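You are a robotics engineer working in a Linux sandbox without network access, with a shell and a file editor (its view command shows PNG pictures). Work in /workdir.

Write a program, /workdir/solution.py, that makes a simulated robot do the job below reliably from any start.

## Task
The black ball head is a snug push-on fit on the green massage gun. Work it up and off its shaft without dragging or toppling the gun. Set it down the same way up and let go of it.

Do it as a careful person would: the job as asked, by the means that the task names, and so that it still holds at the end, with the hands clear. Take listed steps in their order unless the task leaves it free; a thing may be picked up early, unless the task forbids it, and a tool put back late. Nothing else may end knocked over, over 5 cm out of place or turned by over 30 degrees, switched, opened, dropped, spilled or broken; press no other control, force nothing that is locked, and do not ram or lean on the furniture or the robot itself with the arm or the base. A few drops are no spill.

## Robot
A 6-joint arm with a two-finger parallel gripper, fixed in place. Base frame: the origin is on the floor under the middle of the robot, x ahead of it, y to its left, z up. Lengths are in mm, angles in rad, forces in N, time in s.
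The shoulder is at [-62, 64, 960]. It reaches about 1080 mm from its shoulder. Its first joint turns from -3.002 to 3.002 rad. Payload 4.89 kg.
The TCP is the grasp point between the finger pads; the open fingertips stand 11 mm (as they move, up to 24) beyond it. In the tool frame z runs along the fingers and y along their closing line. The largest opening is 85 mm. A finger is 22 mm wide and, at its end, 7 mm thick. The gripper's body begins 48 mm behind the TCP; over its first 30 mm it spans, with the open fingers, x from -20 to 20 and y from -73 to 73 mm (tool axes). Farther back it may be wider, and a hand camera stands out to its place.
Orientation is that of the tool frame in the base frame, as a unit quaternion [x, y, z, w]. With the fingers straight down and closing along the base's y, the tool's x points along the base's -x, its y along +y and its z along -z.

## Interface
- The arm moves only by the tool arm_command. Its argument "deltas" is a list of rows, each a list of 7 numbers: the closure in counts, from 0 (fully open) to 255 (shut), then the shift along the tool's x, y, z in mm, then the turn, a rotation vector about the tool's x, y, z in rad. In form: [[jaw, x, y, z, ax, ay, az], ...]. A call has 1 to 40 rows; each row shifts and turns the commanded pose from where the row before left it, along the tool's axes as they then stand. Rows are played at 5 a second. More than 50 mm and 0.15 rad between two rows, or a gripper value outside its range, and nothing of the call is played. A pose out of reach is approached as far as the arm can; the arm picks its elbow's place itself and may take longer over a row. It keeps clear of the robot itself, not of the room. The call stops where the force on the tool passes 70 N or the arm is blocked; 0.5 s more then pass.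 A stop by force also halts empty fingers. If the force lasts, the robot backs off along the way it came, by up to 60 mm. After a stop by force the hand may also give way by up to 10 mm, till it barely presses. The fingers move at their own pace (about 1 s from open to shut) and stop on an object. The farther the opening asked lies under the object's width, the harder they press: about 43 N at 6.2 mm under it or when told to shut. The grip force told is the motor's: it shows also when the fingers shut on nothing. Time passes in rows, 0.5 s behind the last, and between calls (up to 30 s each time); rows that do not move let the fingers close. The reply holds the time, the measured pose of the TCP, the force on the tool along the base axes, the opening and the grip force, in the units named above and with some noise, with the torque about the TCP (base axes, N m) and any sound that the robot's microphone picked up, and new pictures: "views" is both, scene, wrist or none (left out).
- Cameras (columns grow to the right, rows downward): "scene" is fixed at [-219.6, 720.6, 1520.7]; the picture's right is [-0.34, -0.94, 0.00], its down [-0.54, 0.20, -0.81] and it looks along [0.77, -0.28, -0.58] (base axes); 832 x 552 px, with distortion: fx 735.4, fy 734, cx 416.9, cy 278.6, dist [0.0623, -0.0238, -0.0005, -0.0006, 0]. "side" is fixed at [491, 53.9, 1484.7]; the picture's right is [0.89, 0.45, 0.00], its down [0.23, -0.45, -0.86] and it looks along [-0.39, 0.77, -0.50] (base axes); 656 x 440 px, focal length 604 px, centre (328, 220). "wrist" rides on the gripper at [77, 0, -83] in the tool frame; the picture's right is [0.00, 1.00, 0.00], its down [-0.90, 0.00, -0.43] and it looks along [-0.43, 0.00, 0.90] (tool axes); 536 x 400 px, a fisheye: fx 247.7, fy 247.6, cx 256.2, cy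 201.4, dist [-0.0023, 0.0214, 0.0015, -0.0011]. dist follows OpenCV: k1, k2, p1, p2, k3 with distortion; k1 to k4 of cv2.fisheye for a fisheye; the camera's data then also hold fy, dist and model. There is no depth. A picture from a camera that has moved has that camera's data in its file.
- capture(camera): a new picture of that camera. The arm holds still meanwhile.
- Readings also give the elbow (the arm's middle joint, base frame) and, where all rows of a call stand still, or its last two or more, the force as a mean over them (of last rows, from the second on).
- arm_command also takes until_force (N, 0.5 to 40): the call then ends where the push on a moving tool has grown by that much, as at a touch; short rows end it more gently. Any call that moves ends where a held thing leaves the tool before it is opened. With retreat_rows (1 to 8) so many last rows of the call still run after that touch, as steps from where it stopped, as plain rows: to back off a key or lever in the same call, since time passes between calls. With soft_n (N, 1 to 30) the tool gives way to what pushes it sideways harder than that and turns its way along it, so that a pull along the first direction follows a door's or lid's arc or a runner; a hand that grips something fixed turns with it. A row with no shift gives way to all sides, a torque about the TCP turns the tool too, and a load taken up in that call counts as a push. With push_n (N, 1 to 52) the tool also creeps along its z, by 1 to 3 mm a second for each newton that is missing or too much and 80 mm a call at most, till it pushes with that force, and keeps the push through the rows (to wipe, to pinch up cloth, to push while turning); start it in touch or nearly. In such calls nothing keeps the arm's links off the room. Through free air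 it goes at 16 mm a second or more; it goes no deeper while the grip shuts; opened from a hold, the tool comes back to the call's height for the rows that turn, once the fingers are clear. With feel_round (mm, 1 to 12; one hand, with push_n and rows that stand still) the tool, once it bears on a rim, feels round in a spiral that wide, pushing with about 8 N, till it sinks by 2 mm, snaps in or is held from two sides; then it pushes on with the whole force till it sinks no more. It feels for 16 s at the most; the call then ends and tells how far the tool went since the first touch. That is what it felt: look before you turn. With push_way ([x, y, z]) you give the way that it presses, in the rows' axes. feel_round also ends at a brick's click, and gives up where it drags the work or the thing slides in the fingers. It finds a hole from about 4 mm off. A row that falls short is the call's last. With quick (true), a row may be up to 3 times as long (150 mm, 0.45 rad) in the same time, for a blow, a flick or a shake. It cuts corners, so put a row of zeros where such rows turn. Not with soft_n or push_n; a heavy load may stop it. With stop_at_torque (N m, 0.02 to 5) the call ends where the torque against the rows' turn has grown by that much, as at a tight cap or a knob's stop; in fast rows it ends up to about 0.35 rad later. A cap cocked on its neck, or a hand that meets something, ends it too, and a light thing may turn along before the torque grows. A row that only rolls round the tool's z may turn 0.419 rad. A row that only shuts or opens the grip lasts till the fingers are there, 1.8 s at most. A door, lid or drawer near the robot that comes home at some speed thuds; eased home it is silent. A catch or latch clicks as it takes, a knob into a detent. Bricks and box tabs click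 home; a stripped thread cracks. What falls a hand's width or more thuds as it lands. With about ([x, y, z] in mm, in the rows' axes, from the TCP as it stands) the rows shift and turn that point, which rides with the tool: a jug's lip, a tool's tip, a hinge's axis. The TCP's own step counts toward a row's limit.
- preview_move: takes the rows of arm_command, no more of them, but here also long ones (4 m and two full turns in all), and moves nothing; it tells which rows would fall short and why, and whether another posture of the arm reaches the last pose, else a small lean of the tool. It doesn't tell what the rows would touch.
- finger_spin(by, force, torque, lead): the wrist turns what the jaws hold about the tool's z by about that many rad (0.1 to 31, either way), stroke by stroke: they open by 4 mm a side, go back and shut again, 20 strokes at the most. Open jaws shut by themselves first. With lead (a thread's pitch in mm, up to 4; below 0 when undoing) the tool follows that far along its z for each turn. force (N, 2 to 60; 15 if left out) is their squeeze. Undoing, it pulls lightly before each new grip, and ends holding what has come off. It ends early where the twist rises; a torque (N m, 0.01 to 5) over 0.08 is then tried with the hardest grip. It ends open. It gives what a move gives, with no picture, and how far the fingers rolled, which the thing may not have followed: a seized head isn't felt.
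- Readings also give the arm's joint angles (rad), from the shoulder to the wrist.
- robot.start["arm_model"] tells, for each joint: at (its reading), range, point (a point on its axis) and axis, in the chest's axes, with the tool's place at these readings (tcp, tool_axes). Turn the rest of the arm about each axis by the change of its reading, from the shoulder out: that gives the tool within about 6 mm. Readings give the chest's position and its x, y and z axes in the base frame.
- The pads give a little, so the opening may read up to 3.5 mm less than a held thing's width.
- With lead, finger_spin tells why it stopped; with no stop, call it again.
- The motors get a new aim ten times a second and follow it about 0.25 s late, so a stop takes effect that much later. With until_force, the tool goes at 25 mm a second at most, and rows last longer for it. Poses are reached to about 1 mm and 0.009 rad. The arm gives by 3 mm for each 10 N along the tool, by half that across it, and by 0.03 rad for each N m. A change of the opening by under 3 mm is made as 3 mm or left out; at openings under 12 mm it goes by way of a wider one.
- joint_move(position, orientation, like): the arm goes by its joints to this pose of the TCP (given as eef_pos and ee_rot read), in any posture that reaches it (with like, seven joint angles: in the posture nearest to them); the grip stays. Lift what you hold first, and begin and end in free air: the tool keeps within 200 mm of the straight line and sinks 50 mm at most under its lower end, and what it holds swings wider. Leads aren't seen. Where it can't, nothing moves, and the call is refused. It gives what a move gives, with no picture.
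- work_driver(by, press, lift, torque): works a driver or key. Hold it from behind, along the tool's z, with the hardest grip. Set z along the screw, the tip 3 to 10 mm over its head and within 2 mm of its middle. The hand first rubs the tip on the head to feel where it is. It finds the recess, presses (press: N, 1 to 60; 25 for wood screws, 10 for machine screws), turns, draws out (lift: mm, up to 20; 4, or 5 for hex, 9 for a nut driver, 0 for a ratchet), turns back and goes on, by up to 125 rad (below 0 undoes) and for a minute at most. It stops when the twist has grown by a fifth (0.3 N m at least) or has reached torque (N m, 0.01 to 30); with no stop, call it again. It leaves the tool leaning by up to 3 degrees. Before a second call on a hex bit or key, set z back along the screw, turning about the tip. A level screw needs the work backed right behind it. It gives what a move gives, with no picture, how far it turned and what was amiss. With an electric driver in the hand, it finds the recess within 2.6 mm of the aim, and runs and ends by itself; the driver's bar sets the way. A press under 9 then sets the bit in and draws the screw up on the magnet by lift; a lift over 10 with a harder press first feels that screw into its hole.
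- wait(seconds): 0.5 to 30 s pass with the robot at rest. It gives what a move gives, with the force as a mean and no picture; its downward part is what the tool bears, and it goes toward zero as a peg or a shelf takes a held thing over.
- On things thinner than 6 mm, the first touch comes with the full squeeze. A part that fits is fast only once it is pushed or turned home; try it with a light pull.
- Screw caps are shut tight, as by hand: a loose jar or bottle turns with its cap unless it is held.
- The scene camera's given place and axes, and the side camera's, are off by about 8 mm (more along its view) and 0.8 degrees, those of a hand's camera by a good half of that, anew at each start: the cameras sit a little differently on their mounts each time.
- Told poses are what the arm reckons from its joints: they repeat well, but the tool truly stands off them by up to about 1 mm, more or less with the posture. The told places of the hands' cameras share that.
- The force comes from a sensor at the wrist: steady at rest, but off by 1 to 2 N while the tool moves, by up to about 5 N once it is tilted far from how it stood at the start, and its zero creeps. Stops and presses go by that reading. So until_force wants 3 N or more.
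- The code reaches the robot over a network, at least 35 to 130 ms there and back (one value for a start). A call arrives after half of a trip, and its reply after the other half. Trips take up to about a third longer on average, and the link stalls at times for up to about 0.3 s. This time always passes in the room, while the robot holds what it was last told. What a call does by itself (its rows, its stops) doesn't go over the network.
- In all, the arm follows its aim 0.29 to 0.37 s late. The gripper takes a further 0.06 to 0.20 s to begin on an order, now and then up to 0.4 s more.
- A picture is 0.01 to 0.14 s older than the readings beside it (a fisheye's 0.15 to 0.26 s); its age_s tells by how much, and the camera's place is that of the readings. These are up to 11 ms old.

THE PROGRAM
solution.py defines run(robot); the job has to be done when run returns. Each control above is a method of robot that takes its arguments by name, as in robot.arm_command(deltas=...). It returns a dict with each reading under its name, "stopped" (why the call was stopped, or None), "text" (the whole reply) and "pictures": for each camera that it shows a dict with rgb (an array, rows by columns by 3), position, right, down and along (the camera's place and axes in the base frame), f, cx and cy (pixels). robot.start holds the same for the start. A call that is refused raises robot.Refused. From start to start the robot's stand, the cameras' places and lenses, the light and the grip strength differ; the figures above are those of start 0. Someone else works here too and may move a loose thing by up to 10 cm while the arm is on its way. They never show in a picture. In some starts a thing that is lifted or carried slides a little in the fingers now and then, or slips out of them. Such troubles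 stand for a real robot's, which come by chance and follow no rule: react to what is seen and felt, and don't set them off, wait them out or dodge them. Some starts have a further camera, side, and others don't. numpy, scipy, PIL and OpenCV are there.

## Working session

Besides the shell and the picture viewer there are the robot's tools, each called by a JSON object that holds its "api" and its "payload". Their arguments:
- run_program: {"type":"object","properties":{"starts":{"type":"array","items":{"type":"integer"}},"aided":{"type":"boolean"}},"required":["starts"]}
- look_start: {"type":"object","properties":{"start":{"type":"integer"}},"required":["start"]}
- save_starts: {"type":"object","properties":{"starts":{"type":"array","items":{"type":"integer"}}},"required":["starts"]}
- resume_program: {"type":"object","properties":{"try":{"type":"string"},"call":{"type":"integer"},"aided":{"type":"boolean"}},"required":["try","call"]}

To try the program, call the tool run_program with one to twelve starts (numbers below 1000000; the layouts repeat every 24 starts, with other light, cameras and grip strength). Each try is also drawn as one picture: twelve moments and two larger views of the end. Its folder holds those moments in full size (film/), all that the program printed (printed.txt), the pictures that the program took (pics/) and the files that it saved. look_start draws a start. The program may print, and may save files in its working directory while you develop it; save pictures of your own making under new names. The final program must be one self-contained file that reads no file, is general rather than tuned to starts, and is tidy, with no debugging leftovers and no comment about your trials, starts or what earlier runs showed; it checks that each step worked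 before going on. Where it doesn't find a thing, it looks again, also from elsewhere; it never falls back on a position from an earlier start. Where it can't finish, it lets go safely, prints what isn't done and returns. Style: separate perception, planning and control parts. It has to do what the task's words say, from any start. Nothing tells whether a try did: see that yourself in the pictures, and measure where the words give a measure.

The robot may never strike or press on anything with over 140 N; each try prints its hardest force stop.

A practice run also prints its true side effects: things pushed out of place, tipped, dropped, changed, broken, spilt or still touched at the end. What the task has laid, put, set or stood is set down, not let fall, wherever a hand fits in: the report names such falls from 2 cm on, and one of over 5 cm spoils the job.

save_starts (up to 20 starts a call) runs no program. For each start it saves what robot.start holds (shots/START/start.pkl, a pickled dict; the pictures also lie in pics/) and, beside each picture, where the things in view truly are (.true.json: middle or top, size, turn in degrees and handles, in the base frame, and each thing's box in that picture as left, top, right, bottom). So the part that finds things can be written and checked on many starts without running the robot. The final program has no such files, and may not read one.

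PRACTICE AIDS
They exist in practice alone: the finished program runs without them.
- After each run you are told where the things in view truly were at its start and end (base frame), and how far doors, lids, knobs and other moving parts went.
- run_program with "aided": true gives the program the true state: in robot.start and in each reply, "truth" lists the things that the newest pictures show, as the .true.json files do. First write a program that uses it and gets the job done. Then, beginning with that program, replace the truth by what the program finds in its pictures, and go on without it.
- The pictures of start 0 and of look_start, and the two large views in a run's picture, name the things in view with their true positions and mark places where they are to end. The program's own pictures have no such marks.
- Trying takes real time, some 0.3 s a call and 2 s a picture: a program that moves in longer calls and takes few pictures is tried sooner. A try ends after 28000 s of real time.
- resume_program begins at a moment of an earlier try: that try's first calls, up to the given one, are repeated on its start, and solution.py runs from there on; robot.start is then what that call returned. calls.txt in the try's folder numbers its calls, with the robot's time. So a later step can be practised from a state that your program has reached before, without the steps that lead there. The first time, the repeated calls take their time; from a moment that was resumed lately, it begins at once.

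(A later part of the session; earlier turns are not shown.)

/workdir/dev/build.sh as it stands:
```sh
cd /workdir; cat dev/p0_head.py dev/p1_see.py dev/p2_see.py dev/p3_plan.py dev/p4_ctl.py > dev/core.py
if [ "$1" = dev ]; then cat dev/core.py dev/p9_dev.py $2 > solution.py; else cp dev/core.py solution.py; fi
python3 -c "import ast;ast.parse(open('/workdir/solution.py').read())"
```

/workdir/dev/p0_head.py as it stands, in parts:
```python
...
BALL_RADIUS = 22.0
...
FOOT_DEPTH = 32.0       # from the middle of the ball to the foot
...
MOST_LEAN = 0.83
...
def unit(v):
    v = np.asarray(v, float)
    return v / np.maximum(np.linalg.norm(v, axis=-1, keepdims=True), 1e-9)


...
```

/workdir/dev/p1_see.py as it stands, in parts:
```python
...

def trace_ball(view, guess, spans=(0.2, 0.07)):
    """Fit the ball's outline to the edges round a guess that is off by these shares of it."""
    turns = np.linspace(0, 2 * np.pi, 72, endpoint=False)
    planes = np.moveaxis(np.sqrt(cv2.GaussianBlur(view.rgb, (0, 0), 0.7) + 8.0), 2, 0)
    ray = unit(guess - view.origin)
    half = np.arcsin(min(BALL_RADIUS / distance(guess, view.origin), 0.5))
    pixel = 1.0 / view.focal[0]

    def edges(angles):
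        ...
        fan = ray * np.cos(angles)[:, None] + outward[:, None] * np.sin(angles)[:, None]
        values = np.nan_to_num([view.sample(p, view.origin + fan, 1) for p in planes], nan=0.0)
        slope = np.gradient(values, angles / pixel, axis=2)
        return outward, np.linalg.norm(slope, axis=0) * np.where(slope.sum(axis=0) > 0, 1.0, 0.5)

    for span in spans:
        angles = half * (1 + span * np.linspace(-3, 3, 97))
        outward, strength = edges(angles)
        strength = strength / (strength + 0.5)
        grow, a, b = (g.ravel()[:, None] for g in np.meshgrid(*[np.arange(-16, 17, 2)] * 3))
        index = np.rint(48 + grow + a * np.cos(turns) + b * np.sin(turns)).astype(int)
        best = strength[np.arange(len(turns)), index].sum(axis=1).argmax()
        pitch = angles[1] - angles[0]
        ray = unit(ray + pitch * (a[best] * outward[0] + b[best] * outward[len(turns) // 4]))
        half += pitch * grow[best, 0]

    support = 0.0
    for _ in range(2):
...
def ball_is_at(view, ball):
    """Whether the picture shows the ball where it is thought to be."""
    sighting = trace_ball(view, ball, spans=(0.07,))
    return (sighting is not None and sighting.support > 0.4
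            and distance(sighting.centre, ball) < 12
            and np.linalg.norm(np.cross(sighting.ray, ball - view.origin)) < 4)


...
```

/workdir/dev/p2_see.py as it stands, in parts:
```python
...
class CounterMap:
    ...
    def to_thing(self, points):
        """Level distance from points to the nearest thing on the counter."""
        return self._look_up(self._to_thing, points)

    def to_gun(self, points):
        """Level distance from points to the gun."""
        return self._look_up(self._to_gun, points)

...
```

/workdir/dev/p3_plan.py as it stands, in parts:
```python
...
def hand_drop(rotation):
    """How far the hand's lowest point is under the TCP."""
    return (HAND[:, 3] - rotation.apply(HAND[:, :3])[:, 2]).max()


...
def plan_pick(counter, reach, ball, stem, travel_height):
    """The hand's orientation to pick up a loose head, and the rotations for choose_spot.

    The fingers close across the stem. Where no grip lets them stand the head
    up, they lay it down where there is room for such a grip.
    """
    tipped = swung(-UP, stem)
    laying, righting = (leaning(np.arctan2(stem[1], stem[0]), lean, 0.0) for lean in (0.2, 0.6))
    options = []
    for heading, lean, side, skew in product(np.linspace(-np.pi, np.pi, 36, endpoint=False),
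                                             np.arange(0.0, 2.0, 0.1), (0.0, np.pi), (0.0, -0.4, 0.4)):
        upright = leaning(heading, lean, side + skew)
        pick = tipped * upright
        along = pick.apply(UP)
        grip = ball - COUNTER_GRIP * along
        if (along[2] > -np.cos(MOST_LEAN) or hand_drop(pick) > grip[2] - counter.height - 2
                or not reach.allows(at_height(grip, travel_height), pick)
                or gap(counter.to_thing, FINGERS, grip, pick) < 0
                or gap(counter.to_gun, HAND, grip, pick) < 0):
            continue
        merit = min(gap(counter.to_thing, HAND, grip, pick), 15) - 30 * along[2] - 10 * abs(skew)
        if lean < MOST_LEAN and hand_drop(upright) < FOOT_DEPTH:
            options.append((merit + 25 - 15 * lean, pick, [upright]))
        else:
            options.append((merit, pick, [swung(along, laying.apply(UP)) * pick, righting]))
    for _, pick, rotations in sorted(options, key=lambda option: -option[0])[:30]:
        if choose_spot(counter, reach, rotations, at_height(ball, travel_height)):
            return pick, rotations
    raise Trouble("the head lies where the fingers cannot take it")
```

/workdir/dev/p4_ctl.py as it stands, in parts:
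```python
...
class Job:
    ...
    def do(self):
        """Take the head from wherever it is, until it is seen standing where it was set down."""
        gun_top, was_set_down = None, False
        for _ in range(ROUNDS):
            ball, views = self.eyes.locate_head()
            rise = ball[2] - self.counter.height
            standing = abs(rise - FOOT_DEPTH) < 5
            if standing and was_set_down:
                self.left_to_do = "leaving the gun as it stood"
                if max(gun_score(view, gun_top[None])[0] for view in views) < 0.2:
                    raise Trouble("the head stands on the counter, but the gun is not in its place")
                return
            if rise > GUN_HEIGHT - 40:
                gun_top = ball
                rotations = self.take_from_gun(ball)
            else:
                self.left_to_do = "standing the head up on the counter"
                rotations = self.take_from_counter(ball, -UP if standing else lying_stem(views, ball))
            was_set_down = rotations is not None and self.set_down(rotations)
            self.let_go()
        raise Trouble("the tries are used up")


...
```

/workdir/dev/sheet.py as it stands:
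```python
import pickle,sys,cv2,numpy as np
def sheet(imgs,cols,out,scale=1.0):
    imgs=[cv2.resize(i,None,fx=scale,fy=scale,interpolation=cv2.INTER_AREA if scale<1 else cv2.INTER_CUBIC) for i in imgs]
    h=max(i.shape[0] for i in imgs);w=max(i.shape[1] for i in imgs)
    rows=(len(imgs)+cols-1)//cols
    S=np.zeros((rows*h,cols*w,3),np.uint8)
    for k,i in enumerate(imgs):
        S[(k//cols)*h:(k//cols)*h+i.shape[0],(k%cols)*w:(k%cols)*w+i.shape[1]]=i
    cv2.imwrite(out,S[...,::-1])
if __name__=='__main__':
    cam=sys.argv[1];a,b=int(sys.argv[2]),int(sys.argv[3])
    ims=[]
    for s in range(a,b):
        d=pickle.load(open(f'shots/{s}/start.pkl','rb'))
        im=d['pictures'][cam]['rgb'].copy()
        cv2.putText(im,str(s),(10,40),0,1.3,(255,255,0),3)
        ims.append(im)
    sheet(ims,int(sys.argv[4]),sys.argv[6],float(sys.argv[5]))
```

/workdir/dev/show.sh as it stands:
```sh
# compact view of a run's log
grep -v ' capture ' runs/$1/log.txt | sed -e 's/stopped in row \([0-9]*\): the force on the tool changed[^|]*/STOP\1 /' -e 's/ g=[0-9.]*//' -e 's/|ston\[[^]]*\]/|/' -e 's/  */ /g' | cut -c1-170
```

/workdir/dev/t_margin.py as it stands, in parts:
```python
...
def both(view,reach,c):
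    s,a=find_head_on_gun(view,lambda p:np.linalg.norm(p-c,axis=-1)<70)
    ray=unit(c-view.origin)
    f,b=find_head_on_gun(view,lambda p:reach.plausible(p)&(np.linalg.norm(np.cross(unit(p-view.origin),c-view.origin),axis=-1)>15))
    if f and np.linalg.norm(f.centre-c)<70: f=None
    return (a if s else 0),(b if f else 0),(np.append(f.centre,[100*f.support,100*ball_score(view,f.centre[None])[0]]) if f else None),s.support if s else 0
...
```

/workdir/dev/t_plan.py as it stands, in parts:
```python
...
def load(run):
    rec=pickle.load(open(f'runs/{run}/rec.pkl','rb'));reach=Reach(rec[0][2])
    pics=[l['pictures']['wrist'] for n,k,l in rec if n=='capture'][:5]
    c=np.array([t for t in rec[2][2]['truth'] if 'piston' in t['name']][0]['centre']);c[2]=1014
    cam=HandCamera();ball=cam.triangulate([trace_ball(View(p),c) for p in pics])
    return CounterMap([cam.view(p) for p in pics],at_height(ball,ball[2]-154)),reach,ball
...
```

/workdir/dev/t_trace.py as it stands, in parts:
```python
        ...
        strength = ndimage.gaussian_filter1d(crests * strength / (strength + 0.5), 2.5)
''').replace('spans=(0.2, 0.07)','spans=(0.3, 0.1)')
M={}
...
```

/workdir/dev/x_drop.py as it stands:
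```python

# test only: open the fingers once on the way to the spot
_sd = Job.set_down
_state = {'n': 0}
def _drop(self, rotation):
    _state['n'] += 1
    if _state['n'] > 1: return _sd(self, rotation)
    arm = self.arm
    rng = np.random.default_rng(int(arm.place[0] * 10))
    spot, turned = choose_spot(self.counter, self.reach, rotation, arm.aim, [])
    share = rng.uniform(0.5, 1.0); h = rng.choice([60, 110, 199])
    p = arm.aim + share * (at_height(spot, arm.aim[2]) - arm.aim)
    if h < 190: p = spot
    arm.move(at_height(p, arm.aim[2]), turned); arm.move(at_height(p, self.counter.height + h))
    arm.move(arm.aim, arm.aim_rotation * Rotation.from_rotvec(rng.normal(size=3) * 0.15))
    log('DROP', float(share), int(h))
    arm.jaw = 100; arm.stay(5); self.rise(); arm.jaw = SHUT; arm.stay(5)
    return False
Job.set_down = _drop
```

```bash
cd /workdir && sed -i -e 's/find_head_on_gun(view,lambda p:np.linalg.norm(p-c,axis=-1)<70)/find_head(view,lambda p:np.linalg.norm(p-c,axis=-1)<70,None)/' -e 's/find_head_on_gun(view,lambda p:reach.plausible(p)\(.*\))$/find_head(view,lambda p:reach.contains(p)\1,None)/' dev/t_margin.py && (python3 dev/t_margin.py f > /tmp/f_old.txt & python3 dev/t_margin.py w > /tmp/w_old.txt; wait) && python3 - <<'E'
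s=open('dev/p1_see.py').read()
s=s.replace('''        strength = strength / (strength + 0.5)
''','''        ridges = strength >= ndimage.maximum_filter1d(strength, 3)
        strength = ndimage.gaussian_filter1d(ridges * strength / (strength + 0.5), 2.5)
''').replace('spans=(0.2, 0.07)','spans=(0.3, 0.1)').replace('spans=(0.07,)','spans=(0.1,)')
open('dev/p1_see.py','w').write(s)
E
sed -i 's/(0.07,)/(0.1,)/' dev/p9_dev.py; sh dev/build.sh dev; (python3 dev/t_margin.py f > /tmp/f_new.txt & python3 dev/t_margin.py w > /tmp/w_new.txt; wait); paste <(cut -d']' -f1,2 /tmp/f_old.txt) <(cut -d']' -f1,2 /tmp/f_new.txt); paste <(cut -d']' -f1,3 /tmp/w_old.txt) <(cut -d']' -f1,3 /tmp/w_new.txt | cut -d' ' -f2-)
```

```text
0 [0.91 0.74 0.  ] [0.   0.37 0.  	0 [0.92 0.73 0.  ] [0.   0.33 0.  
1 [0.63 0.91 0.  ] [0.25 0.22 0.  	1 [0.61 0.93 0.  ] [0.23 0.   0.  
2 [0.99 0.58 0.  ] [0.15 0.25 0.  	2 [0.99 0.58 0.  ] [0.   0.41 0.  
3 [1.   0.92 0.  ] [0.31 0.28 0.  	3 [1.   0.92 0.  ] [0.35 0.25 0.  
4 [0.74 0.98 0.  ] [0.   0.19 0.  	4 [0.76 0.98 0.  ] [0.   0.17 0.  
5 [0.6  0.56 0.  ] [0 0 0	5 [0.59 0.56 0.  ] [0 0 0
6 [0.88 0.83 0.  ] [0.29 0.52 0.  	6 [0.88 0.83 0.16] [0.3  0.44 0.  
7 [0.89 0.93 0.96] [0.19 0.28 0.26	7 [0.89 0.93 0.96] [0.2  0.22 0.22
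8 [0.73 0.62 0.39] [0.23 0.   0.  	8 [0.73 0.6  0.44] [0 0 0
9 [0.9  0.93 0.86] [0.   0.32 0.22	9 [0.9  0.93 0.86] [0.   0.27 0.2 
10 [0.93 0.89 0.  ] [0 0 0	10 [0.93 0.89 0.  ] [0.   0.17 0.  
11 [0.97 0.48 0.88] [0 0 0	11 [0.97 0.47 0.88] [0 0 0
12 [0.55 0.94 0.94] [0.   0.   0.24	12 [0.55 0.94 0.94] [0.   0.   0.26
13 [0.95 0.59 0.46] [0.18 0.   0.28	13 [0.95 0.6  0.48] [0.  0.  0.3
14 [0.72 0.91 0.93] [0.   0.16 0.  	14 [0.72 0.91 0.93] [0 0 0
15 [0.83 0.56 0.87] [0.   0.41 0.37	15 [0.83 0.58 0.87] [0.   0.42 0.38
16 [0.94 0.85 0.  ] [0 0 0	16 [0.94 0.85 0.  ] [0 0 0
17 [0.79 0.85 0.74] [0.17 0.   0.28	17 [0.79 0.85 0.74] [0.   0.17 0.36
18 [0.95 0.94 0.48] [0 0 0	18 [0.95 0.94 0.5 ] [0 0 0
19 [0.81 0.97 0.89] [0 0 0	19 [0.81 0.97 0.89] [0 0 0
20 [0.88 0.97 0.66] [0.15 0.   0.  	20 [0.93 0.97 0.66] [0.17 0.17 0.  
21 [0.54 0.84 0.91] [0.16 0.   0.56	21 [0.54 0.84 0.91] [0.16 0.24 0.57
22 [0.77 0.76 0.77] [0.   0.15 0.49	22 [0.77 0.72 0.8 ] [0.   0.17 0.69
23 [0.96 0.51 0.82] [0.   0.   0.52	23 [0.96 0.51 0.82] [0.2  0.   0.52
24 [0.82 0.68 0.99] [0 0 0	24 [0.82 0.68 0.99] [0 0 0
25 [0.95 0.96 0.  ] [0.29 0.2  0.25	25 [0.95 0.96 0.  ] [0.31 0.2  0.23
26 [0.75 0.64 0.  ] [0.43 0.22 0.  	26 [0.76 0.64 0.  ] [0.47 0.   0.  
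27 [0.78 0.78 0.  ] [0.   0.34 0.  	27 [0.78 0.88 0.  ] [0.   0.41 0.  
28 [0.79 0.85 0.  ] [0 0 0	28 [0.79 0.85 0.  ] [0.   0.18 0.  
29 [0.86 0.76 0.17] [0.17 0.   0.  	29 [0.86 0.76 0.  ] [0.27 0.   0.  
30 [0.88 0.81 0.  ] [0.   0.43 0.  	30 [0.88 0.81 0.  ] [0.25 0.4  0.  
31 [0.94 0.26 0.93] [0 0 0	31 [0.94 0.5  0.93] [0.   0.17 0.15
32 [0.84 0.72 0.9 ] [0 0 0	32 [0.84 0.72 0.9 ] [0 0 0
33 [0.77 0.87 0.84] [0.18 0.19 0.  	33 [0.77 0.87 0.79] [0.18 0.   0.  
34 [0.92 0.82 0.  ] [0.19 0.17 0.21	34 [0.91 0.82 0.  ] [0.15 0.   0.2 
35 [0.73 0.9  0.9 ] [0.21 0.23 0.  	35 [0.73 0.9  0.9 ] [0.  0.2 0. 
36 [0.64 0.74 0.  ] [0.38 0.32 0.  	36 [0.6  0.74 0.  ] [0.37 0.   0.  
37 [0.77 0.64 0.89] [0.42 0.   0.  	37 [0.77 0.66 0.89] [0.43 0.   0.  
38 [0.95 0.92 0.  ] [0 0 0	38 [0.95 0.92 0.  ] [0 0 0
39 [0.93 0.98 0.62] [0.38 0.38 0.49	39 [0.93 0.98 0.64] [0.16 0.36 0.46
007_start1 [0.   0.31 0.81 0.78 0.64] [0.   0.   0.   0.17 0.  	[0.   0.4  0.81 0.78 0.62] [0 0 0 0 0
007_start15 [0.87 0.3  0.57 0.62 0.57] [0.37 0.   0.   0.   0.  	[0.87 0.3  0.57 0.62 0.57] [0.38 0.   0.   0.   0.  
008_start10 [0.   0.52 0.67 0.76 0.64] [0 0 0 0 0	[0.   0.52 0.67 0.76 0.64] [0 0 0 0 0
008_start11 [0.88 0.29 0.75 0.71 0.7 ] [0.   0.15 0.   0.   0.  	[0.88 0.29 0.75 0.71 0.7 ] [0 0 0 0 0
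008_start12 [0.94 0.51 0.9  0.8  0.83] [0.24 0.   0.   0.   0.  	[0.94 0.5  0.9  0.8  0.81] [0.26 0.   0.   0.   0.  
008_start5 [0.   0.45 0.84 0.49 0.79] [0.   0.   0.   0.19 0.  	[0.   0.45 0.84 0.49 0.79] [0 0 0 0 0
008_start6 [0.   0.45 0.75 0.68 0.71] [0.   0.   0.   0.15 0.  	[0.16 0.43 0.75 0.68 0.71] [0 0 0 0 0
008_start7 [0.96 0.44 0.73 0.7  0.72] [0.26 0.   0.   0.   0.  	[0.96 0.44 0.73 0.7  0.72] [0.22 0.   0.   0.   0.  
008_start8 [0.39 0.55 0.73 0.39 0.65] [0 0 0 0 0	[0.44 0.53 0.73 0.39 0.65] [0 0 0 0 0
008_start9 [0.86 0.52 0.73 0.74 0.78] [0.22 0.   0.   0.   0.  	[0.86 0.52 0.73 0.74 0.78] [0.2 0.  0.  0.  0. 
009_start13 [0.46 0.52 0.88 0.49 0.7 ] [0.28 0.   0.   0.   0.  	[0.48 0.52 0.88 0.49 0.7 ] [0.3 0.  0.  0.  0. 
009_start14 [0.93 0.35 0.79 0.73 0.68] [0.   0.15 0.   0.16 0.  	[0.93 0.35 0.79 0.73 0.63] [0.   0.   0.   0.18 0.  
009_start16 [0.   0.43 0.77 0.76 0.68] [0 0 0 0 0	[0.   0.43 0.78 0.76 0.66] [0 0 0 0 0
009_start17 [0.74 0.46 0.67 0.71 0.63] [0.28 0.   0.   0.   0.  	[0.74 0.46 0.67 0.71 0.63] [0.36 0.   0.   0.   0.  
009_start18 [0.48 0.53 0.84 0.9  0.82] [0 0 0 0 0	[0.5  0.53 0.84 0.9  0.82] [0 0 0 0 0
009_start19 [0.89 0.45 0.79 0.75 0.8 ] [0.   0.   0.   0.16 0.  	[0.89 0.45 0.79 0.75 0.8 ] [0 0 0 0 0
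009_start20 [0.66 0.32 0.69 0.74 0.67] [0 0 0 0 0	[0.66 0.32 0.69 0.74 0.69] [0 0 0 0 0
009_start21 [0.91 0.29 0.78 0.67 0.52] [0.56 0.   0.   0.   0.  	[0.91 0.29 0.78 0.67 0.54] [0.57 0.   0.   0.   0.  
009_start22 [0.77 0.53 0.92 0.54 0.83] [0.49 0.   0.   0.   0.  	[0.8  0.54 0.92 0.54 0.83] [0.69 0.   0.   0.   0.  
009_start23 [0.82 0.38 0.74 0.72 0.74] [0.52 0.   0.   0.   0.  	[0.82 0.36 0.74 0.72 0.74] [0.52 0.   0.   0.   0.  
```

```bash
cd /workdir && python3 - <<'E'
s=open('dev/p4_ctl.py').read()
a='''            standing = abs(rise - FOOT_DEPTH) < 5
'''
assert a in s
s=s.replace(a,'''            standing = (BALL_RADIUS + FOOT_DEPTH) / 2 < rise < FOOT_DEPTH + 10
''')
open('dev/p4_ctl.py','w').write(s)
E
for r in runs/01[02]_start*; do grep -E "^## least_squares" $r/log.txt | tr -d '[]' | awk '{z[NR]=$5} END {print z[1], z[NR], z[NR]-z[1]+154}'; done; sh dev/build.sh dev dev/x_drop.py
```

```text
1015.2 891.3 30.1
1015. 892.7 31.7
1013. 891.8 32.8
1010.8 891.3 34.5
1014.6 891.3 30.7
1016.4 892.8 30.4
```

{"api": "run_program", "payload": {"starts": [24,25,26,27], "aided": true}}

```text
start 24: the program ran to its end; ended at 167 s after 74 calls; force stops 0; side effects: none; picture: runs/013_start24/film.png
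truly, at the start (base frame, mm): massage gun piston middle [363.0, 688.0, 978.0], slid to -0.0 (shut 0.0, open 8.0); ball massage head middle [363.0, 688.0, 1009.0], turned -52.0 degrees; massage gun charger plug middle [644.0, 475.0, 975.0], turned -142.0 degrees; massage gun charger middle [531.0, 539.0, 868.0], turned -142.0 degrees; massage gun charger cord middle [613.0, 474.0, 887.0]; massage gun middle [393.0, 728.0, 915.0], turned 143.0 degrees; massage gun power switch middle [403.0, 740.0, 917.0], turned to -0.0 degrees (shut 0.0, open 36.0); blackened candle bulb middle [682.0, 630.0, 978.0], turned -52.0 degrees; right candle middle [682.0, 630.0, 925.0], turned to -0.0 degrees (shut -6.0, open 6.0)
truly, at the end (base frame, mm): massage gun piston middle [363.0, 687.0, 978.0], slid to -0.0 (shut 0.0, open 8.0); ball massage head middle [548.0, 720.0, 887.0], turned -95.0 degrees; blackened candle bulb middle [682.0, 630.0, 978.0], turned -52.0 degrees; massage gun power switch middle [402.0, 740.0, 917.0], turned to -0.0 degrees (shut 0.0, open 36.0); candle bulb middle [749.0, 683.0, 1008.0], turned -52.0 degrees; right candle middle [682.0, 630.0, 925.0], turned to -0.0 degrees (shut -6.0, open 6.0); spare candle bulb middle [647.0, 796.0, 887.0], turned -52.0 degrees; window candle bridge power switch middle [697.0, 683.0, 902.0], turned to -0.0 degrees (shut 0.0, open 36.0); massage gun middle [393.0, 728.0, 915.0], turned 143.0 degrees; middle candle middle [749.0, 683.0, 940.0], turned to -0.0 degrees (shut -6.0, open 6.0); spare candle bulb middle [678.0, 821.0, 887.0], turned -52.0 degrees; spare bulb tray middle [663.0, 808.0, 867.0], turned -142.0 degrees; massage gun charger middle [531.0, 539.0, 868.0], turned -142.0 degrees; window candle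 bridge middle [741.0, 692.0, 875.0], turned -142.0 degrees; massage gun charger plug middle [644.0, 475.0, 975.0], turned -142.0 degrees; golf ball washer crank middle [539.0, 943.0, 897.0], turned to 0.0 degrees (shut 0.0, open 360.0)
truly, parts that move: massage gun piston slides from 0 (shut) to 8 (open) mm: -0 at the start, -0 to 8 on the way, -0 at the end; massage gun power switch turns from 0 (shut) to 36 (open) degrees: -0 at the start, -0 to -0 on the way, -0 at the end; right candle turns from -6 (shut) to 6 (open) degrees: -0 at the start, -0 to -0 on the way, -0 at the end; golf ball washer crank turns from 0 (shut) to 360 (open) degrees: 0 at the start, 0 to 0 on the way, 0 at the end; window candle bridge power switch turns from 0 (shut) to 36 (open) degrees: -0 at the start, -0 to -0 on the way, -0 at the end; middle candle turns from -6 (shut) to 6 (open) degrees: -0 at the start, -0 to -0 on the way, -0 at the end
Done: the head is off the gun and stands upright on the counter.

start 25: the program ran to its end; ended at 94 s after 49 calls; force stops 0; side effects: head ball tipped; picture: runs/013_start25/film.png
truly, at the start (base frame, mm): massage gun piston middle [277.0, 797.0, 978.0], slid to -0.0 (shut 0.0, open 8.0); massage gun charger plug middle [571.0, 604.0, 975.0], turned -138.0 degrees; massage gun charger cord middle [540.0, 600.0, 887.0]; massage gun charger middle [453.0, 660.0, 868.0], turned -138.0 degrees; ball massage head middle [277.0, 797.0, 1009.0], turned -48.0 degrees
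truly, at the end (base frame, mm): massage gun piston middle [276.0, 797.0, 978.0], slid to -0.0 (shut 0.0, open 8.0); candle bulb middle [661.0, 818.0, 1008.0], turned -48.0 degrees; blackened candle bulb middle [598.0, 761.0, 978.0], turned -48.0 degrees; spare candle bulb middle [553.0, 923.0, 887.0], turned -49.0 degrees; spare candle bulb middle [583.0, 949.0, 887.0], turned -49.0 degrees; ball massage head middle [543.0, 989.0, 880.0], turned -133.0 degrees; middle candle middle [661.0, 818.0, 940.0], turned to -0.0 degrees (shut -6.0, open 6.0); window candle bridge power switch middle [610.0, 815.0, 902.0], turned to -0.0 degrees (shut 0.0, open 36.0); spare bulb tray middle [568.0, 936.0, 867.0], turned -139.0 degrees; right candle middle [598.0, 761.0, 925.0], turned to -0.0 degrees (shut -6.0, open 6.0); candle bulb middle [725.0, 874.0, 978.0], turned -48.0 degrees; golf ball washer crank middle [435.0, 1063.0, 897.0], turned to 0.0 degrees (shut 0.0, open 360.0); massage gun power switch middle [312.0, 852.0, 917.0], turned to -0.0 degrees (shut 0.0, open 36.0); window candle bridge middle [653.0, 826.0, 875.0], turned -138.0 degrees; left candle middle [725.0, 874.0, 925.0], turned to -0.0 degrees (shut -6.0, open 6.0); golf ball washer middle [426.0, 1079.0, 903.0], turned -138.0 degrees
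truly, parts that move: massage gun piston slides from 0 (shut) to 8 (open) mm: -0 at the start, -0 to 8 on the way, -0 at the end; massage gun power switch turns from 0 (shut) to 36 (open) degrees: -0 at the start, -0 to -0 on the way, -0 at the end; golf ball washer crank turns from 0 (shut) to 360 (open) degrees: 0 at the start, 0 to 0 on the way, 0 at the end; right candle turns from -6 (shut) to 6 (open) degrees: -0 at the start, -0 to -0 on the way, -0 at the end; window candle bridge power switch turns from 0 (shut) to 36 (open) degrees: -0 at the start, -0 to -0 on the way, -0 at the end; middle candle turns from -6 (shut) to 6 (open) degrees: -0 at the start, -0 to -0 on the way, -0 at the end; left candle turns from -6 (shut) to 6 (open) degrees: -0 at the start, -0 to -0 on the way, -0 at the end
Not done: standing the head up on the counter (the head lies where the fingers cannot take it).

start 26: the program ran to its end; ended at 111 s after 50 calls; force stops 0; side effects: head ball tipped; picture: runs/013_start26/film.png
truly, at the start (base frame, mm): massage gun piston middle [255.0, 752.0, 978.0], slid to -0.0 (shut 0.0, open 8.0)
truly, at the end (base frame, mm): massage gun piston middle [255.0, 752.0, 978.0], slid to -0.0 (shut 0.0, open 8.0); blackened candle bulb middle [469.0, 995.0, 978.0], turned 7.0 degrees; ball massage head middle [362.0, 875.0, 880.0], turned 120.0 degrees; massage gun power switch middle [231.0, 813.0, 917.0], turned to -0.0 degrees (shut 0.0, open 36.0); right candle middle [469.0, 995.0, 925.0], turned to -0.0 degrees (shut -6.0, open 6.0); massage gun middle [237.0, 798.0, 915.0], turned -158.0 degrees; massage gun charger middle [468.0, 819.0, 868.0], turned -83.0 degrees; massage gun charger plug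 middle [582.0, 883.0, 975.0], turned -83.0 degrees; candle bulb middle [458.0, 1079.0, 1008.0], turned 7.0 degrees; window candle bridge power switch middle [432.0, 1036.0, 902.0], turned to -0.0 degrees (shut 0.0, open 36.0); middle candle middle [458.0, 1079.0, 940.0], turned to -0.0 degrees (shut -6.0, open 6.0); spare candle bulb middle [309.0, 1051.0, 887.0], turned 7.0 degrees; massage gun charger cord middle [567.0, 855.0, 887.0]; spare bulb tray middle [306.0, 1071.0, 867.0], turned -83.0 degrees; spare candle bulb middle [304.0, 1091.0, 887.0], turned 7.0 degrees; window candle bridge middle [447.0, 1078.0, 875.0], turned -83.0 degrees
truly, parts that move: massage gun piston slides from 0 (shut) to 8 (open) mm: -0 at the start, -0 to 8 on the way, -0 at the end; massage gun power switch turns from 0 (shut) to 36 (open) degrees: -0 at the start, -0 to -0 on the way, -0 at the end; right candle turns from -6 (shut) to 6 (open) degrees: -0 at the start, -0 to -0 on the way, -0 at the end; golf ball washer crank turns from 0 (shut) to 360 (open) degrees: 0 at the start, 0 to 0 on the way, 0 at the end; window candle bridge power switch turns from 0 (shut) to 36 (open) degrees: -0 at the start, -0 to -0 on the way, -0 at the end; middle candle turns from -6 (shut) to 6 (open) degrees: -0 at the start, -0 to -0 on the way, -0 at the end
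Not done: standing the head up on the counter (the head lies where the fingers cannot take it).

start 27: the program ran to its end; ended at 256 s after 99 calls; force stops 0; side effects: none; picture: runs/013_start27/film.png
truly, at the start (base frame, mm): massage gun piston middle [182.0, 738.0, 978.0], slid to -0.0 (shut 0.0, open 8.0)
truly, at the end (base frame, mm): massage gun piston middle [180.0, 735.0, 978.0], slid to -0.0 (shut 0.0, open 8.0); ball massage head middle [304.0, 821.0, 887.0], turned 122.0 degrees; massage gun power switch middle [206.0, 795.0, 917.0], turned to -0.0 degrees (shut 0.0, open 36.0); massage gun middle [200.0, 781.0, 915.0], turned 157.0 degrees; blackened candle bulb middle [505.0, 754.0, 978.0], turned -39.0 degrees; spare candle bulb middle [433.0, 908.0, 887.0], turned -39.0 degrees; right candle middle [505.0, 754.0, 925.0], turned to -0.0 degrees (shut -6.0, open 6.0); candle bulb middle [558.0, 821.0, 1008.0], turned -39.0 degrees; window candle bridge power switch middle [508.0, 809.0, 902.0], turned to -0.0 degrees (shut 0.0, open 36.0); golf ball washer crank middle [295.0, 1026.0, 897.0], turned to 0.0 degrees (shut 0.0, open 360.0); spare candle bulb middle [458.0, 939.0, 887.0], turned -39.0 degrees; spare bulb tray middle [446.0, 924.0, 867.0], turned -129.0 degrees; middle candle middle [558.0, 821.0, 940.0], turned to -0.0 degrees (shut -6.0, open 6.0); massage gun charger middle [379.0, 631.0, 868.0], turned -129.0 degrees; golf ball washer middle [283.0, 1041.0, 903.0], turned -129.0 degrees; window candle bridge middle [549.0, 828.0, 875.0], turned -129.0 degrees
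truly, parts that move: massage gun piston slides from 0 (shut) to 8 (open) mm: -0 at the start, -0 to 8 on the way, -0 at the end; massage gun power switch turns from 0 (shut) to 36 (open) degrees: -0 at the start, -0 to -0 on the way, -0 at the end; right candle turns from -6 (shut) to 6 (open) degrees: -0 at the start, -0 to -0 on the way, -0 at the end; golf ball washer crank turns from 0 (shut) to 360 (open) degrees: 0 at the start, 0 to 0 on the way, 0 at the end; window candle bridge power switch turns from 0 (shut) to 36 (open) degrees: -0 at the start, -0 to -0 on the way, -0 at the end; middle candle turns from -6 (shut) to 6 (open) degrees: -0 at the start, -0 to -0 on the way, -0 at the end; left candle turns from -6 (shut) to 6 (open) degrees: -0 at the start, -0 to -0 on the way, -0 at the end
Done: the head is off the gun and stands upright on the counter.
```

```bash
cd /workdir && sh dev/show.sh 013_start26 | sed -n '/DROP/,$p'; cat dev/t_plan.py
```

```text
## DROP 0.93 110
 37 arm5 t=82.2 p=[327.1,719.6,972.6] F=[0.44,-0.08,-0.26] w=52.4 |n-0.0 | gun[237,798,915]y-158t0 |head[362,875,880]y120t72 
 38 arm10 t=84.9 p=[326.7,719.5,1061.4] F=[0.05,-0.52,-0.38] w=52.4 |n-0.0 | gun[237,798,915]y-158t0 |head[362,875,880]y120t72 
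 39 arm5 t=87.4 p=[326.7,719.5,1061.4] F=[0.16,-0.52,-0.5] w=0.0 |n-0.0 | gun[237,798,915]y-158t0 |head[362,875,880]y120t72 
 40 arm8 t=90.9 p=[326.7,719.5,1061.5] F=[0.12,-0.54,-0.49] w=85.1 |n-0.0 | gun[237,798,915]y-158t0 |head[362,875,880]y120t72 
 41 arm3 t=92.2 p=[326.7,719.5,1061.5] F=[0.12,-0.5,-0.46] w=85.1 |n-0.0 | gun[237,798,915]y-158t0 |head[362,875,880]y120t72 
 42 arm15 t=96.0 p=[326.9,719.6,1061.5] F=[0.36,-0.3,-0.25] w=85.1 |n-0.0 | gun[237,798,915]y-158t0 |head[362,875,880]y120t72 
## find_head 1.00 0.85 [360.5 873.1 882.8]
 44 arm13 t=99.5 p=[360.3,872.8,1101.9] F=[-0.13,0.12,0.35] w=85.1 |n-0.0 |head[362,875,880]y120t72 | gun[237,798,915]y-158t0 
## find_head 0.90 0.82 [360.7 870.4 883.4]
 46 arm24 t=105.2 p=[360.3,871.4,1100.8] F=[-0.12,-0.2,0.0] w=85.1 |n-0.0 |head[362,875,880]y120t72 | gun[237,798,915]y-158t0 
## find_head 0.93 0.83 [361. 869.3 883.3]
 48 arm13 t=108.8 p=[361.7,869.3,1077.1] F=[-0.07,-0.21,-0.05] w=85.1 |n-0.0 |head[362,875,880]y120t72 | gun[237,798,915]y-158t0 
## find_head 0.91 0.89 [360.7 869.8 883.5]
## least_squares [361. 870. 882.5 -0.2 0. 0. ] 0.46 -0.05
## lying_stem 81.00
 50 arm3 t=110.6 p=[361.7,869.3,1077.1] F=[0.1,-0.23,-0.1] w=85.1 |n-0.0 |head[362,875,880]y120t72 | gun[237,798,915]y-158t0 
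import pickle,sys,time
exec(open('dev/core.py').read())
np.set_printoptions(precision=1,suppress=True)
def load(run):
    rec=pickle.load(open(f'runs/{run}/rec.pkl','rb'));reach=Reach(rec[0][2])
    pics=[l['pictures']['wrist'] for n,k,l in rec if n=='capture'][:5]
    c=np.array([t for t in rec[2][2]['truth'] if 'piston' in t['name']][0]['centre']);c[2]=1014
    cam=HandCamera();ball=cam.triangulate([trace_ball(View(p),c) for p in pics])
    return CounterMap([cam.view(p) for p in pics],at_height(ball,ball[2]-154)),reach,ball
if __name__=='__main__':
  for run in sys.argv[2:]:
    m,reach,gun=load(run);th=m.height+199;rng=np.random.default_rng(0);out=[];t=time.time()
    r=reach.downward(at_height(gun,th),lean=GRIP_LEAN);sp,ro=choose_spot(m,reach,[r],at_height(gun,th))
    print(run,'spot',sp-gun,m.to_edge(sp[None]),gap(m.to_thing,HAND,sp,ro))
    while len(out)<int(sys.argv[1]):
        p=gun+rng.uniform(0.2,1.1)*(sp-gun)+np.append(rng.normal(size=2)*40,0);p[2]=m.height+22
        if m.to_thing(p[None])[0]<20 or m.to_edge(p[None])[0]<10: continue
        h=rng.uniform(-np.pi,np.pi);stem=unit([np.cos(h),np.sin(h),-0.277]);res='+'
        room=f'{int(m.to_thing(p[None])[0])},{int(m.to_gun(p[None])[0])}'
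        for n in range(1,5):
            try: pick,rots=plan_pick(m,reach,p,stem,th)
            except Trouble: res=f'F{n}({room})';break
            spot,put=choose_spot(m,reach,rots,at_height(p,th))
            stem=(put*pick.inv()).apply(stem)
            if stem[2]<-0.99: res=str(n);break
            stem[2]=0;stem=unit(unit(stem)+[0,0,-0.277])
            p=spot+COUNTER_GRIP*put.apply(UP);p[2]=m.height+22
        out.append(res)
    print(' '.join(out),f'{(time.time()-t)/len(out):.1f}s')
```

```bash
cd /workdir && sh dev/show.sh 013_start27 | sed -n '/DROP/,$p' | grep -v find_head | cut -c1-150
```

```text
## DROP 0.62 60
 39 arm5 t=90.6 p=[358.3,816.0,920.6] F=[-0.5,-0.07,0.68] w=51.7 |n-0.0 |head[396,804,880]y-6t72 | gun[200,781,915]y157t0 
 40 arm14 t=94.2 p=[357.9,816.9,1059.3] F=[-0.46,-0.13,0.32] w=51.7 |n-0.0 |head[396,804,880]y-6t72 | gun[200,781,915]y157t0 
 41 arm5 t=96.8 p=[357.9,816.9,1059.2] F=[-0.45,-0.03,0.23] w=0.0 |n-0.0 |head[396,804,880]y-6t72 | gun[200,781,915]y157t0 
 42 arm8 t=100.1 p=[357.9,816.8,1059.3] F=[-0.49,-0.02,0.23] w=85.1 |n-0.0 |head[396,804,880]y-6t72 | gun[200,781,915]y157t0 
 43 arm3 t=101.5 p=[357.9,816.8,1059.3] F=[-0.51,-0.01,0.22] w=85.1 |n-0.0 |head[396,804,880]y-6t72 | gun[200,781,915]y157t0 
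 44 arm5 t=103.3 p=[358.0,817.1,1058.9] F=[-0.95,-0.25,0.08] w=85.1 |n-0.0 |head[396,804,880]y-6t72 | gun[200,781,915]y157t0 
 46 arm14 t=107.2 p=[398.1,810.2,1097.2] F=[-0.36,0.2,-0.14] w=85.1 |n-0.0 |head[396,804,880]y-6t72 
 48 arm24 t=113.0 p=[400.7,809.8,1097.8] F=[-0.33,0.01,0.25] w=85.1 |n-0.0 |head[396,804,880]y-6t72 
 50 arm13 t=116.7 p=[397.1,810.5,1072.2] F=[-0.53,-0.28,0.28] w=85.1 |n-0.0 |head[396,804,880]y-6t72 
## least_squares [398.1 809.4 881.7 0. -0.1 -0. ] 0.55 0.25
## lying_stem -114.00
## choose_spot None
## choose_spot None
## choose_spot None
## choose_spot None
## choose_spot None
## choose_spot None
## choose_spot None
## choose_spot None
## choose_spot None
## choose_spot None
## choose_spot [373.6 817.7 858.7] [ 16. 11. -98.] [-54. -82. -18.] 172.00 11.85
## plan_pick [ 21. 23. -95.] [ 1. 97. 23.] [ -8. -18. -98.] [ 3. 98. -18.] [-23. -52. -83.] [ 34. 75. -56.]
 52 arm24 t=123.2 p=[396.1,807.7,1071.6] F=[-0.19,-0.1,0.04] w=85.1 |n-0.0 |head[396,804,880]y-6t72 
 53 arm30 t=130.0 p=[396.3,808.8,936.4] F=[-0.44,-0.32,0.33] w=85.1 |n-0.0 |head[396,804,880]y-6t72 | gun[200,781,915]y157t0 
## ball_is_at True 0.82 2.68 0.78
 55 arm18 t=134.6 p=[396.1,806.9,889.9] F=[-0.26,-0.16,0.26] w=85.1 |n-0.0 |head[396,804,880]y-6t72 | gun[200,781,915]y157t0 
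## ball_is_at True 0.82 2.18 1.25
 57 arm5 t=136.6 p=[396.1,806.9,890.0] F=[-0.24,-0.17,0.39] w=85.1 |n-0.0 |head[396,804,880]y-6t72 | gun[200,781,915]y157t0 
 58 arm8 t=139.8 p=[396.0,806.9,890.3] F=[-0.29,-0.17,0.6] w=43.6 |n-0.0 |head[396,804,880]y-6t72 | gun[200,781,915]y157t0 
 59 arm16 t=143.8 p=[395.8,807.4,1058.4] F=[-0.1,0.13,-0.42] w=43.6 |n-0.0 |head[396,805,1049]y-6t72 | gun[200,781,915]y157t0 
## choose_spot [373.6 817.7 858.7] [ 16. 11. -98.] [-54. -82. -18.] 172.00 11.85
 60 arm24 t=149.4 p=[373.2,818.4,1058.1] F=[-0.07,-0.03,0.08] w=43.6 |n-0.0 |head[378,824,1051]y121t105 | gun[200,781,915]y157t0 
## spot_is_bare True
 62 arm5 t=151.4 p=[373.0,818.3,1058.1] F=[-0.15,0.09,-0.07] w=43.6 |n-0.0 |head[379,822,1050]y110t101 | gun[200,781,915]y157t0 
 63 arm30 t=158.2 p=[373.3,819.5,921.5] F=[-0.38,0.27,-0.12] w=43.6 |n-0.0 |head[379,823,914]y110t101 | gun[200,781,915]y157t0 
 64 arm40 t=165.8 p=[372.6,819.1,890.6] F=[-0.4,0.3,0.1] w=43.6 STOP35 |n-0.0 |head[378,823,883]y110t101 | gun[200,781,915]y157t0 
 65 arm16 t=167.3 p=[372.6,819.1,890.6] F=[-0.1,0.5,0.1] w=43.6 STOP4 |n-0.0 |head[378,823,883]y110t100 | gun[200,781,915]y157t0 
## touch_down True -4.13
 66 arm8 t=170.4 p=[372.6,819.1,890.6] F=[-0.03,0.3,-0.11] w=85.1 |n-0.0 |head[390,833,880]y146t72 | gun[200,781,915]y157t0 
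 67 arm16 t=174.5 p=[372.3,819.8,1057.4] F=[-0.13,-0.17,0.04] w=85.1 |n-0.0 |head[390,833,880]y146t72 | gun[200,781,915]y157t0 
 68 arm4 t=176.1 p=[372.5,820.4,1058.3] F=[-0.18,0.2,-0.3] w=85.1 |n-0.0 |head[390,833,880]y146t72 | gun[200,781,915]y157t0 
 70 arm13 t=179.9 p=[386.9,832.0,1097.0] F=[-0.33,-0.08,0.15] w=85.1 |n-0.0 |head[390,833,880]y146t72 | gun[200,781,915]y157t0 
 72 arm24 t=185.8 p=[387.3,831.9,1097.2] F=[-0.05,0.53,0.36] w=85.1 |n-0.0 |head[390,833,880]y146t72 | gun[200,781,915]y157t0 
 74 arm13 t=189.4 p=[385.7,831.0,1072.9] F=[-0.3,0.35,0.21] w=85.1 |n-0.0 |head[390,833,880]y146t72 | gun[200,781,915]y157t0 
## least_squares [386.1 830.8 881.5 -0.2 -0.1 -0. ] 0.43 0.21
## lying_stem 33.00
## choose_spot [309.6 817.7 858.7] [-64. 33. -70.] [-62. 32. 72.] 236.00 17.10
## plan_pick [ 38. 29. -88.] [-76. -45. -48.] [-62. -36. -70.] [-60. -35. 72.]
 76 arm8 t=192.4 p=[382.0,828.7,1072.9] F=[0.24,0.02,0.96] w=85.1 |n-0.0 |head[390,833,880]y146t72 | gun[200,781,915]y157t0 
 77 arm30 t=199.2 p=[381.5,826.9,934.4] F=[-0.3,0.31,0.6] w=85.1 |n-0.0 |head[390,833,880]y146t72 | gun[200,781,915]y157t0 
## ball_is_at True 0.88 2.87 1.08
 79 arm18 t=203.8 p=[382.5,827.1,889.4] F=[-0.01,0.23,0.72] w=85.1 |n-0.0 |head[390,833,880]y146t72 | gun[200,781,915]y157t0 
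## ball_is_at True 0.94 2.31 1.50
 81 arm5 t=205.8 p=[382.7,828.1,889.6] F=[-0.12,0.14,0.66] w=85.1 |n-0.0 |head[390,833,880]y146t72 | gun[200,781,915]y157t0 
 82 arm8 t=209.2 p=[382.7,828.1,889.9] F=[-0.2,0.11,0.88] w=43.6 |n-0.0 |head[390,833,880]y147t72 | gun[200,781,915]y157t0 
 83 arm17 t=213.3 p=[382.6,828.8,1057.2] F=[-0.21,0.09,-0.05] w=43.6 |n-0.0 |head[390,834,1048]y147t72 | gun[200,781,915]y157t0 
## choose_spot [309.6 817.7 858.7] [-64. 33. -70.] [-62. 32. 72.] 236.00 17.10
 84 arm8 t=215.7 p=[309.7,818.6,1057.9] F=[-0.61,-0.11,-0.15] w=43.6 |n-0.0 |head[312,825,1047]y-159t61 | gun[200,781,915]y157t0 
## spot_is_bare True
 86 arm18 t=220.3 p=[310.7,818.3,1058.1] F=[-1.08,0.39,-0.09] w=43.6 |n-0.0 |head[305,821,1047]y121t2 | gun[200,781,915]y157t0 
 87 arm30 t=227.1 p=[310.0,818.6,921.6] F=[-1.04,0.31,0.31] w=43.6 |n-0.0 |head[304,821,910]y121t2 | gun[200,781,915]y157t0 
 88 arm40 t=233.2 p=[309.7,818.6,898.7] F=[-0.7,0.2,0.8] w=43.6 STOP27 |n-0.0 |head[304,821,888]y121t2 | gun[200,781,915]y157t0 
 89 arm24 t=234.7 p=[309.7,818.6,898.7] F=[-1.2,0.2,0.8] w=43.6 STOP4 |n-0.0 |head[304,821,887]y121t2 | gun[200,781,915]y157t0 
## touch_down True 3.97
 90 arm8 t=237.8 p=[309.7,818.6,898.6] F=[-1.1,0.15,0.47] w=85.1 |n-0.0 |head[304,821,887]y122t0 | gun[200,781,915]y157t0 
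 91 arm16 t=241.8 p=[309.1,818.7,1057.7] F=[-1.21,0.37,0.51] w=85.1 |n-0.0 |head[304,821,887]y122t0 | gun[200,781,915]y157t0 
 92 arm17 t=243.4 p=[308.7,817.2,1057.2] F=[-0.4,-0.1,-0.2] w=85.1 |n-0.0 |head[304,821,887]y122t0 | gun[200,781,915]y157t0 
 94 arm8 t=246.1 p=[302.5,821.6,1097.9] F=[0.09,0.3,0.02] w=85.1 |n-0.0 |head[304,821,887]y122t0 | gun[200,781,915]y157t0 
 96 arm24 t=252.0 p=[305.0,821.3,1098.0] F=[0.02,0.22,-0.24] w=85.1 |n-0.0 |head[304,821,887]y122t0 | gun[200,781,915]y157t0 
 98 arm13 t=255.7 p=[303.0,823.2,1072.2] F=[0.1,0.14,0.25] w=85.1 |n-0.0 |head[304,821,887]y122t0 | gun[200,781,915]y157t0 
## least_squares [303.9 822.1 890.5 0.1 -0.1 -0. ] 0.50 0.25
```

```bash
cd /workdir && cat > dev/t_m2.py <<'E'
import sys
sys.path.insert(0,'dev')
from t_plan import *
from sheet import sheet
ims=[]
for run in sys.argv[1:]:
    m,reach,gun=load(run)
    p=np.array([361,870,882.5]);print(m.to_thing(p[None]),m.to_gun(p[None]),m.height)
    im=np.zeros(m._to_gun.shape+(3,),np.uint8);im[m._to_edge>0]=200;im[m._to_thing==0]=(0,0,200);im[m._to_gun==0]=(0,150,0)
    i=((p-m.corner)/4).astype(int);cv2.circle(im,(int(i[1]),int(i[0])),5,(255,0,0),1)
    ims.append(im[::-1,::-1].copy())
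sheet(ims,2,'dev/a.png',3)
E
python3 dev/t_m2.py 013_start26 013_start27
```

```text
[33.7] [105.2] 862.9951225298563
[32.7] [103.3] 858.6590052043615
```

View /workdir/dev/a.png

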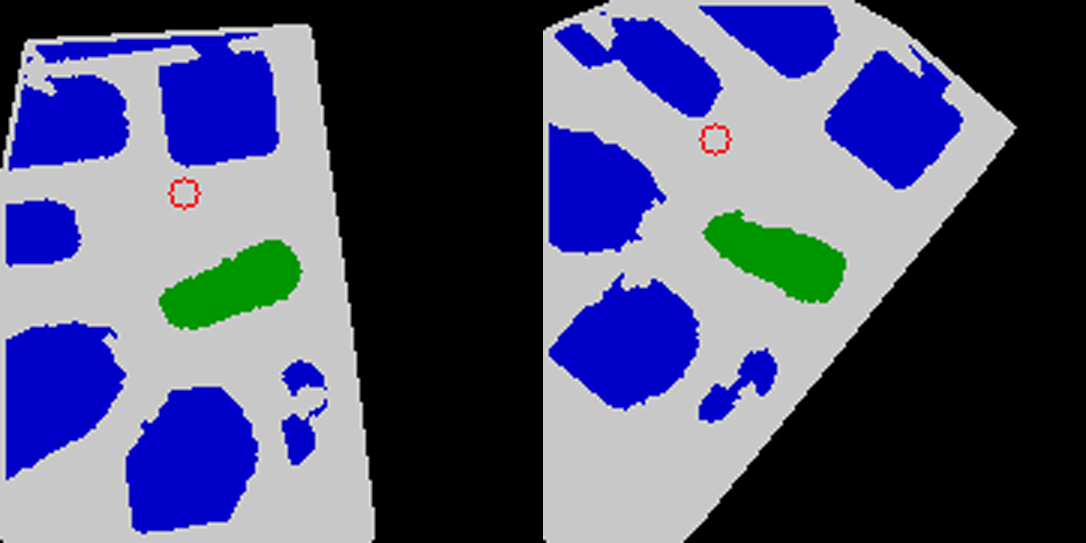

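```bash
cd /workdir && (python3 dev/t_plan.py 25 013_start26 013_start27 > /tmp/p_old.txt &) ; sleep 3; cp dev/p3_plan.py dev/old/p3_plan_b.py; python3 - <<'E'
s=open('dev/p3_plan.py').read()
a='''    for heading, lean, side, skew in product(np.linspace(-np.pi, np.pi, 36, endpoint=False),
                                             np.arange(0.0, 2.0, 0.1), (0.0, np.pi), (0.0, -0.4, 0.4)):
'''
b='''    headings, leans = np.linspace(-np.pi, np.pi, 36, endpoint=False), np.arange(0.0, 2.0, 0.1)
    for heading, lean, side, skew in product(headings, leans, (0.0, np.pi), 0.4 * np.arange(-2, 3)):
'''
assert a in s
s=s.replace(a,b).replace("if lean < MOST_LEAN and hand_drop(upright) < FOOT_DEPTH:","if lean < MOST_LEAN and abs(skew) < 0.5 and hand_drop(upright) < FOOT_DEPTH:")
open('dev/p3_plan.py','w').write(s)
E
sh dev/build.sh dev dev/x_drop.py; python3 dev/t_plan.py 25 013_start26 013_start27; cat /tmp/p_old.txt; python3 - <<'E'
import sys
sys.argv=['x'];sys.path.insert(0,'dev')
from t_plan import *
m,reach,gun=load('013_start26');h=np.radians(81)
print(plan_pick(m,reach,np.array([361,870,882.5]),unit([np.cos(h),np.sin(h),-0.277]),m.height+199)[0].as_matrix())
E
```

```text
013_start26 spot [  72.  -32. -154.] [56.1] 21.145496840124096
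1 2 2 2 1 2 2 2 2 1 1 1 1 2 2 1 2 2 2 2 2 2 2 1 1 0.5s
013_start27 spot [ 176.   80. -154.] [188.] 20.44132446734062
2 1 2 2 2 1 2 2 2 2 2 2 2 2 2 1 2 1 2 2 2 1 2 2 2 0.6s
013_start26 spot [  72.  -32. -154.] [56.1] 21.145496840124096
1 2 F1(30,30) F1(20,20) 1 2 2 2 F1(32,83) 1 1 1 1 F1(25,25) 2 1 2 2 2 F1(33,33) 2 2 2 1 1 0.3s
013_start27 spot [ 176.   80. -154.] [188.] 20.44132446734062
2 1 2 2 2 1 2 2 2 2 2 2 2 2 F1(60,60) 1 F1(37,37) 1 2 2 2 1 2 2 2 0.4sTraceback (most recent call last):
  File "<stdin>", line 5, in <module>
  File "<string>", line 555, in plan_pick
t_plan.Trouble: the head lies where the fingers cannot take it
```

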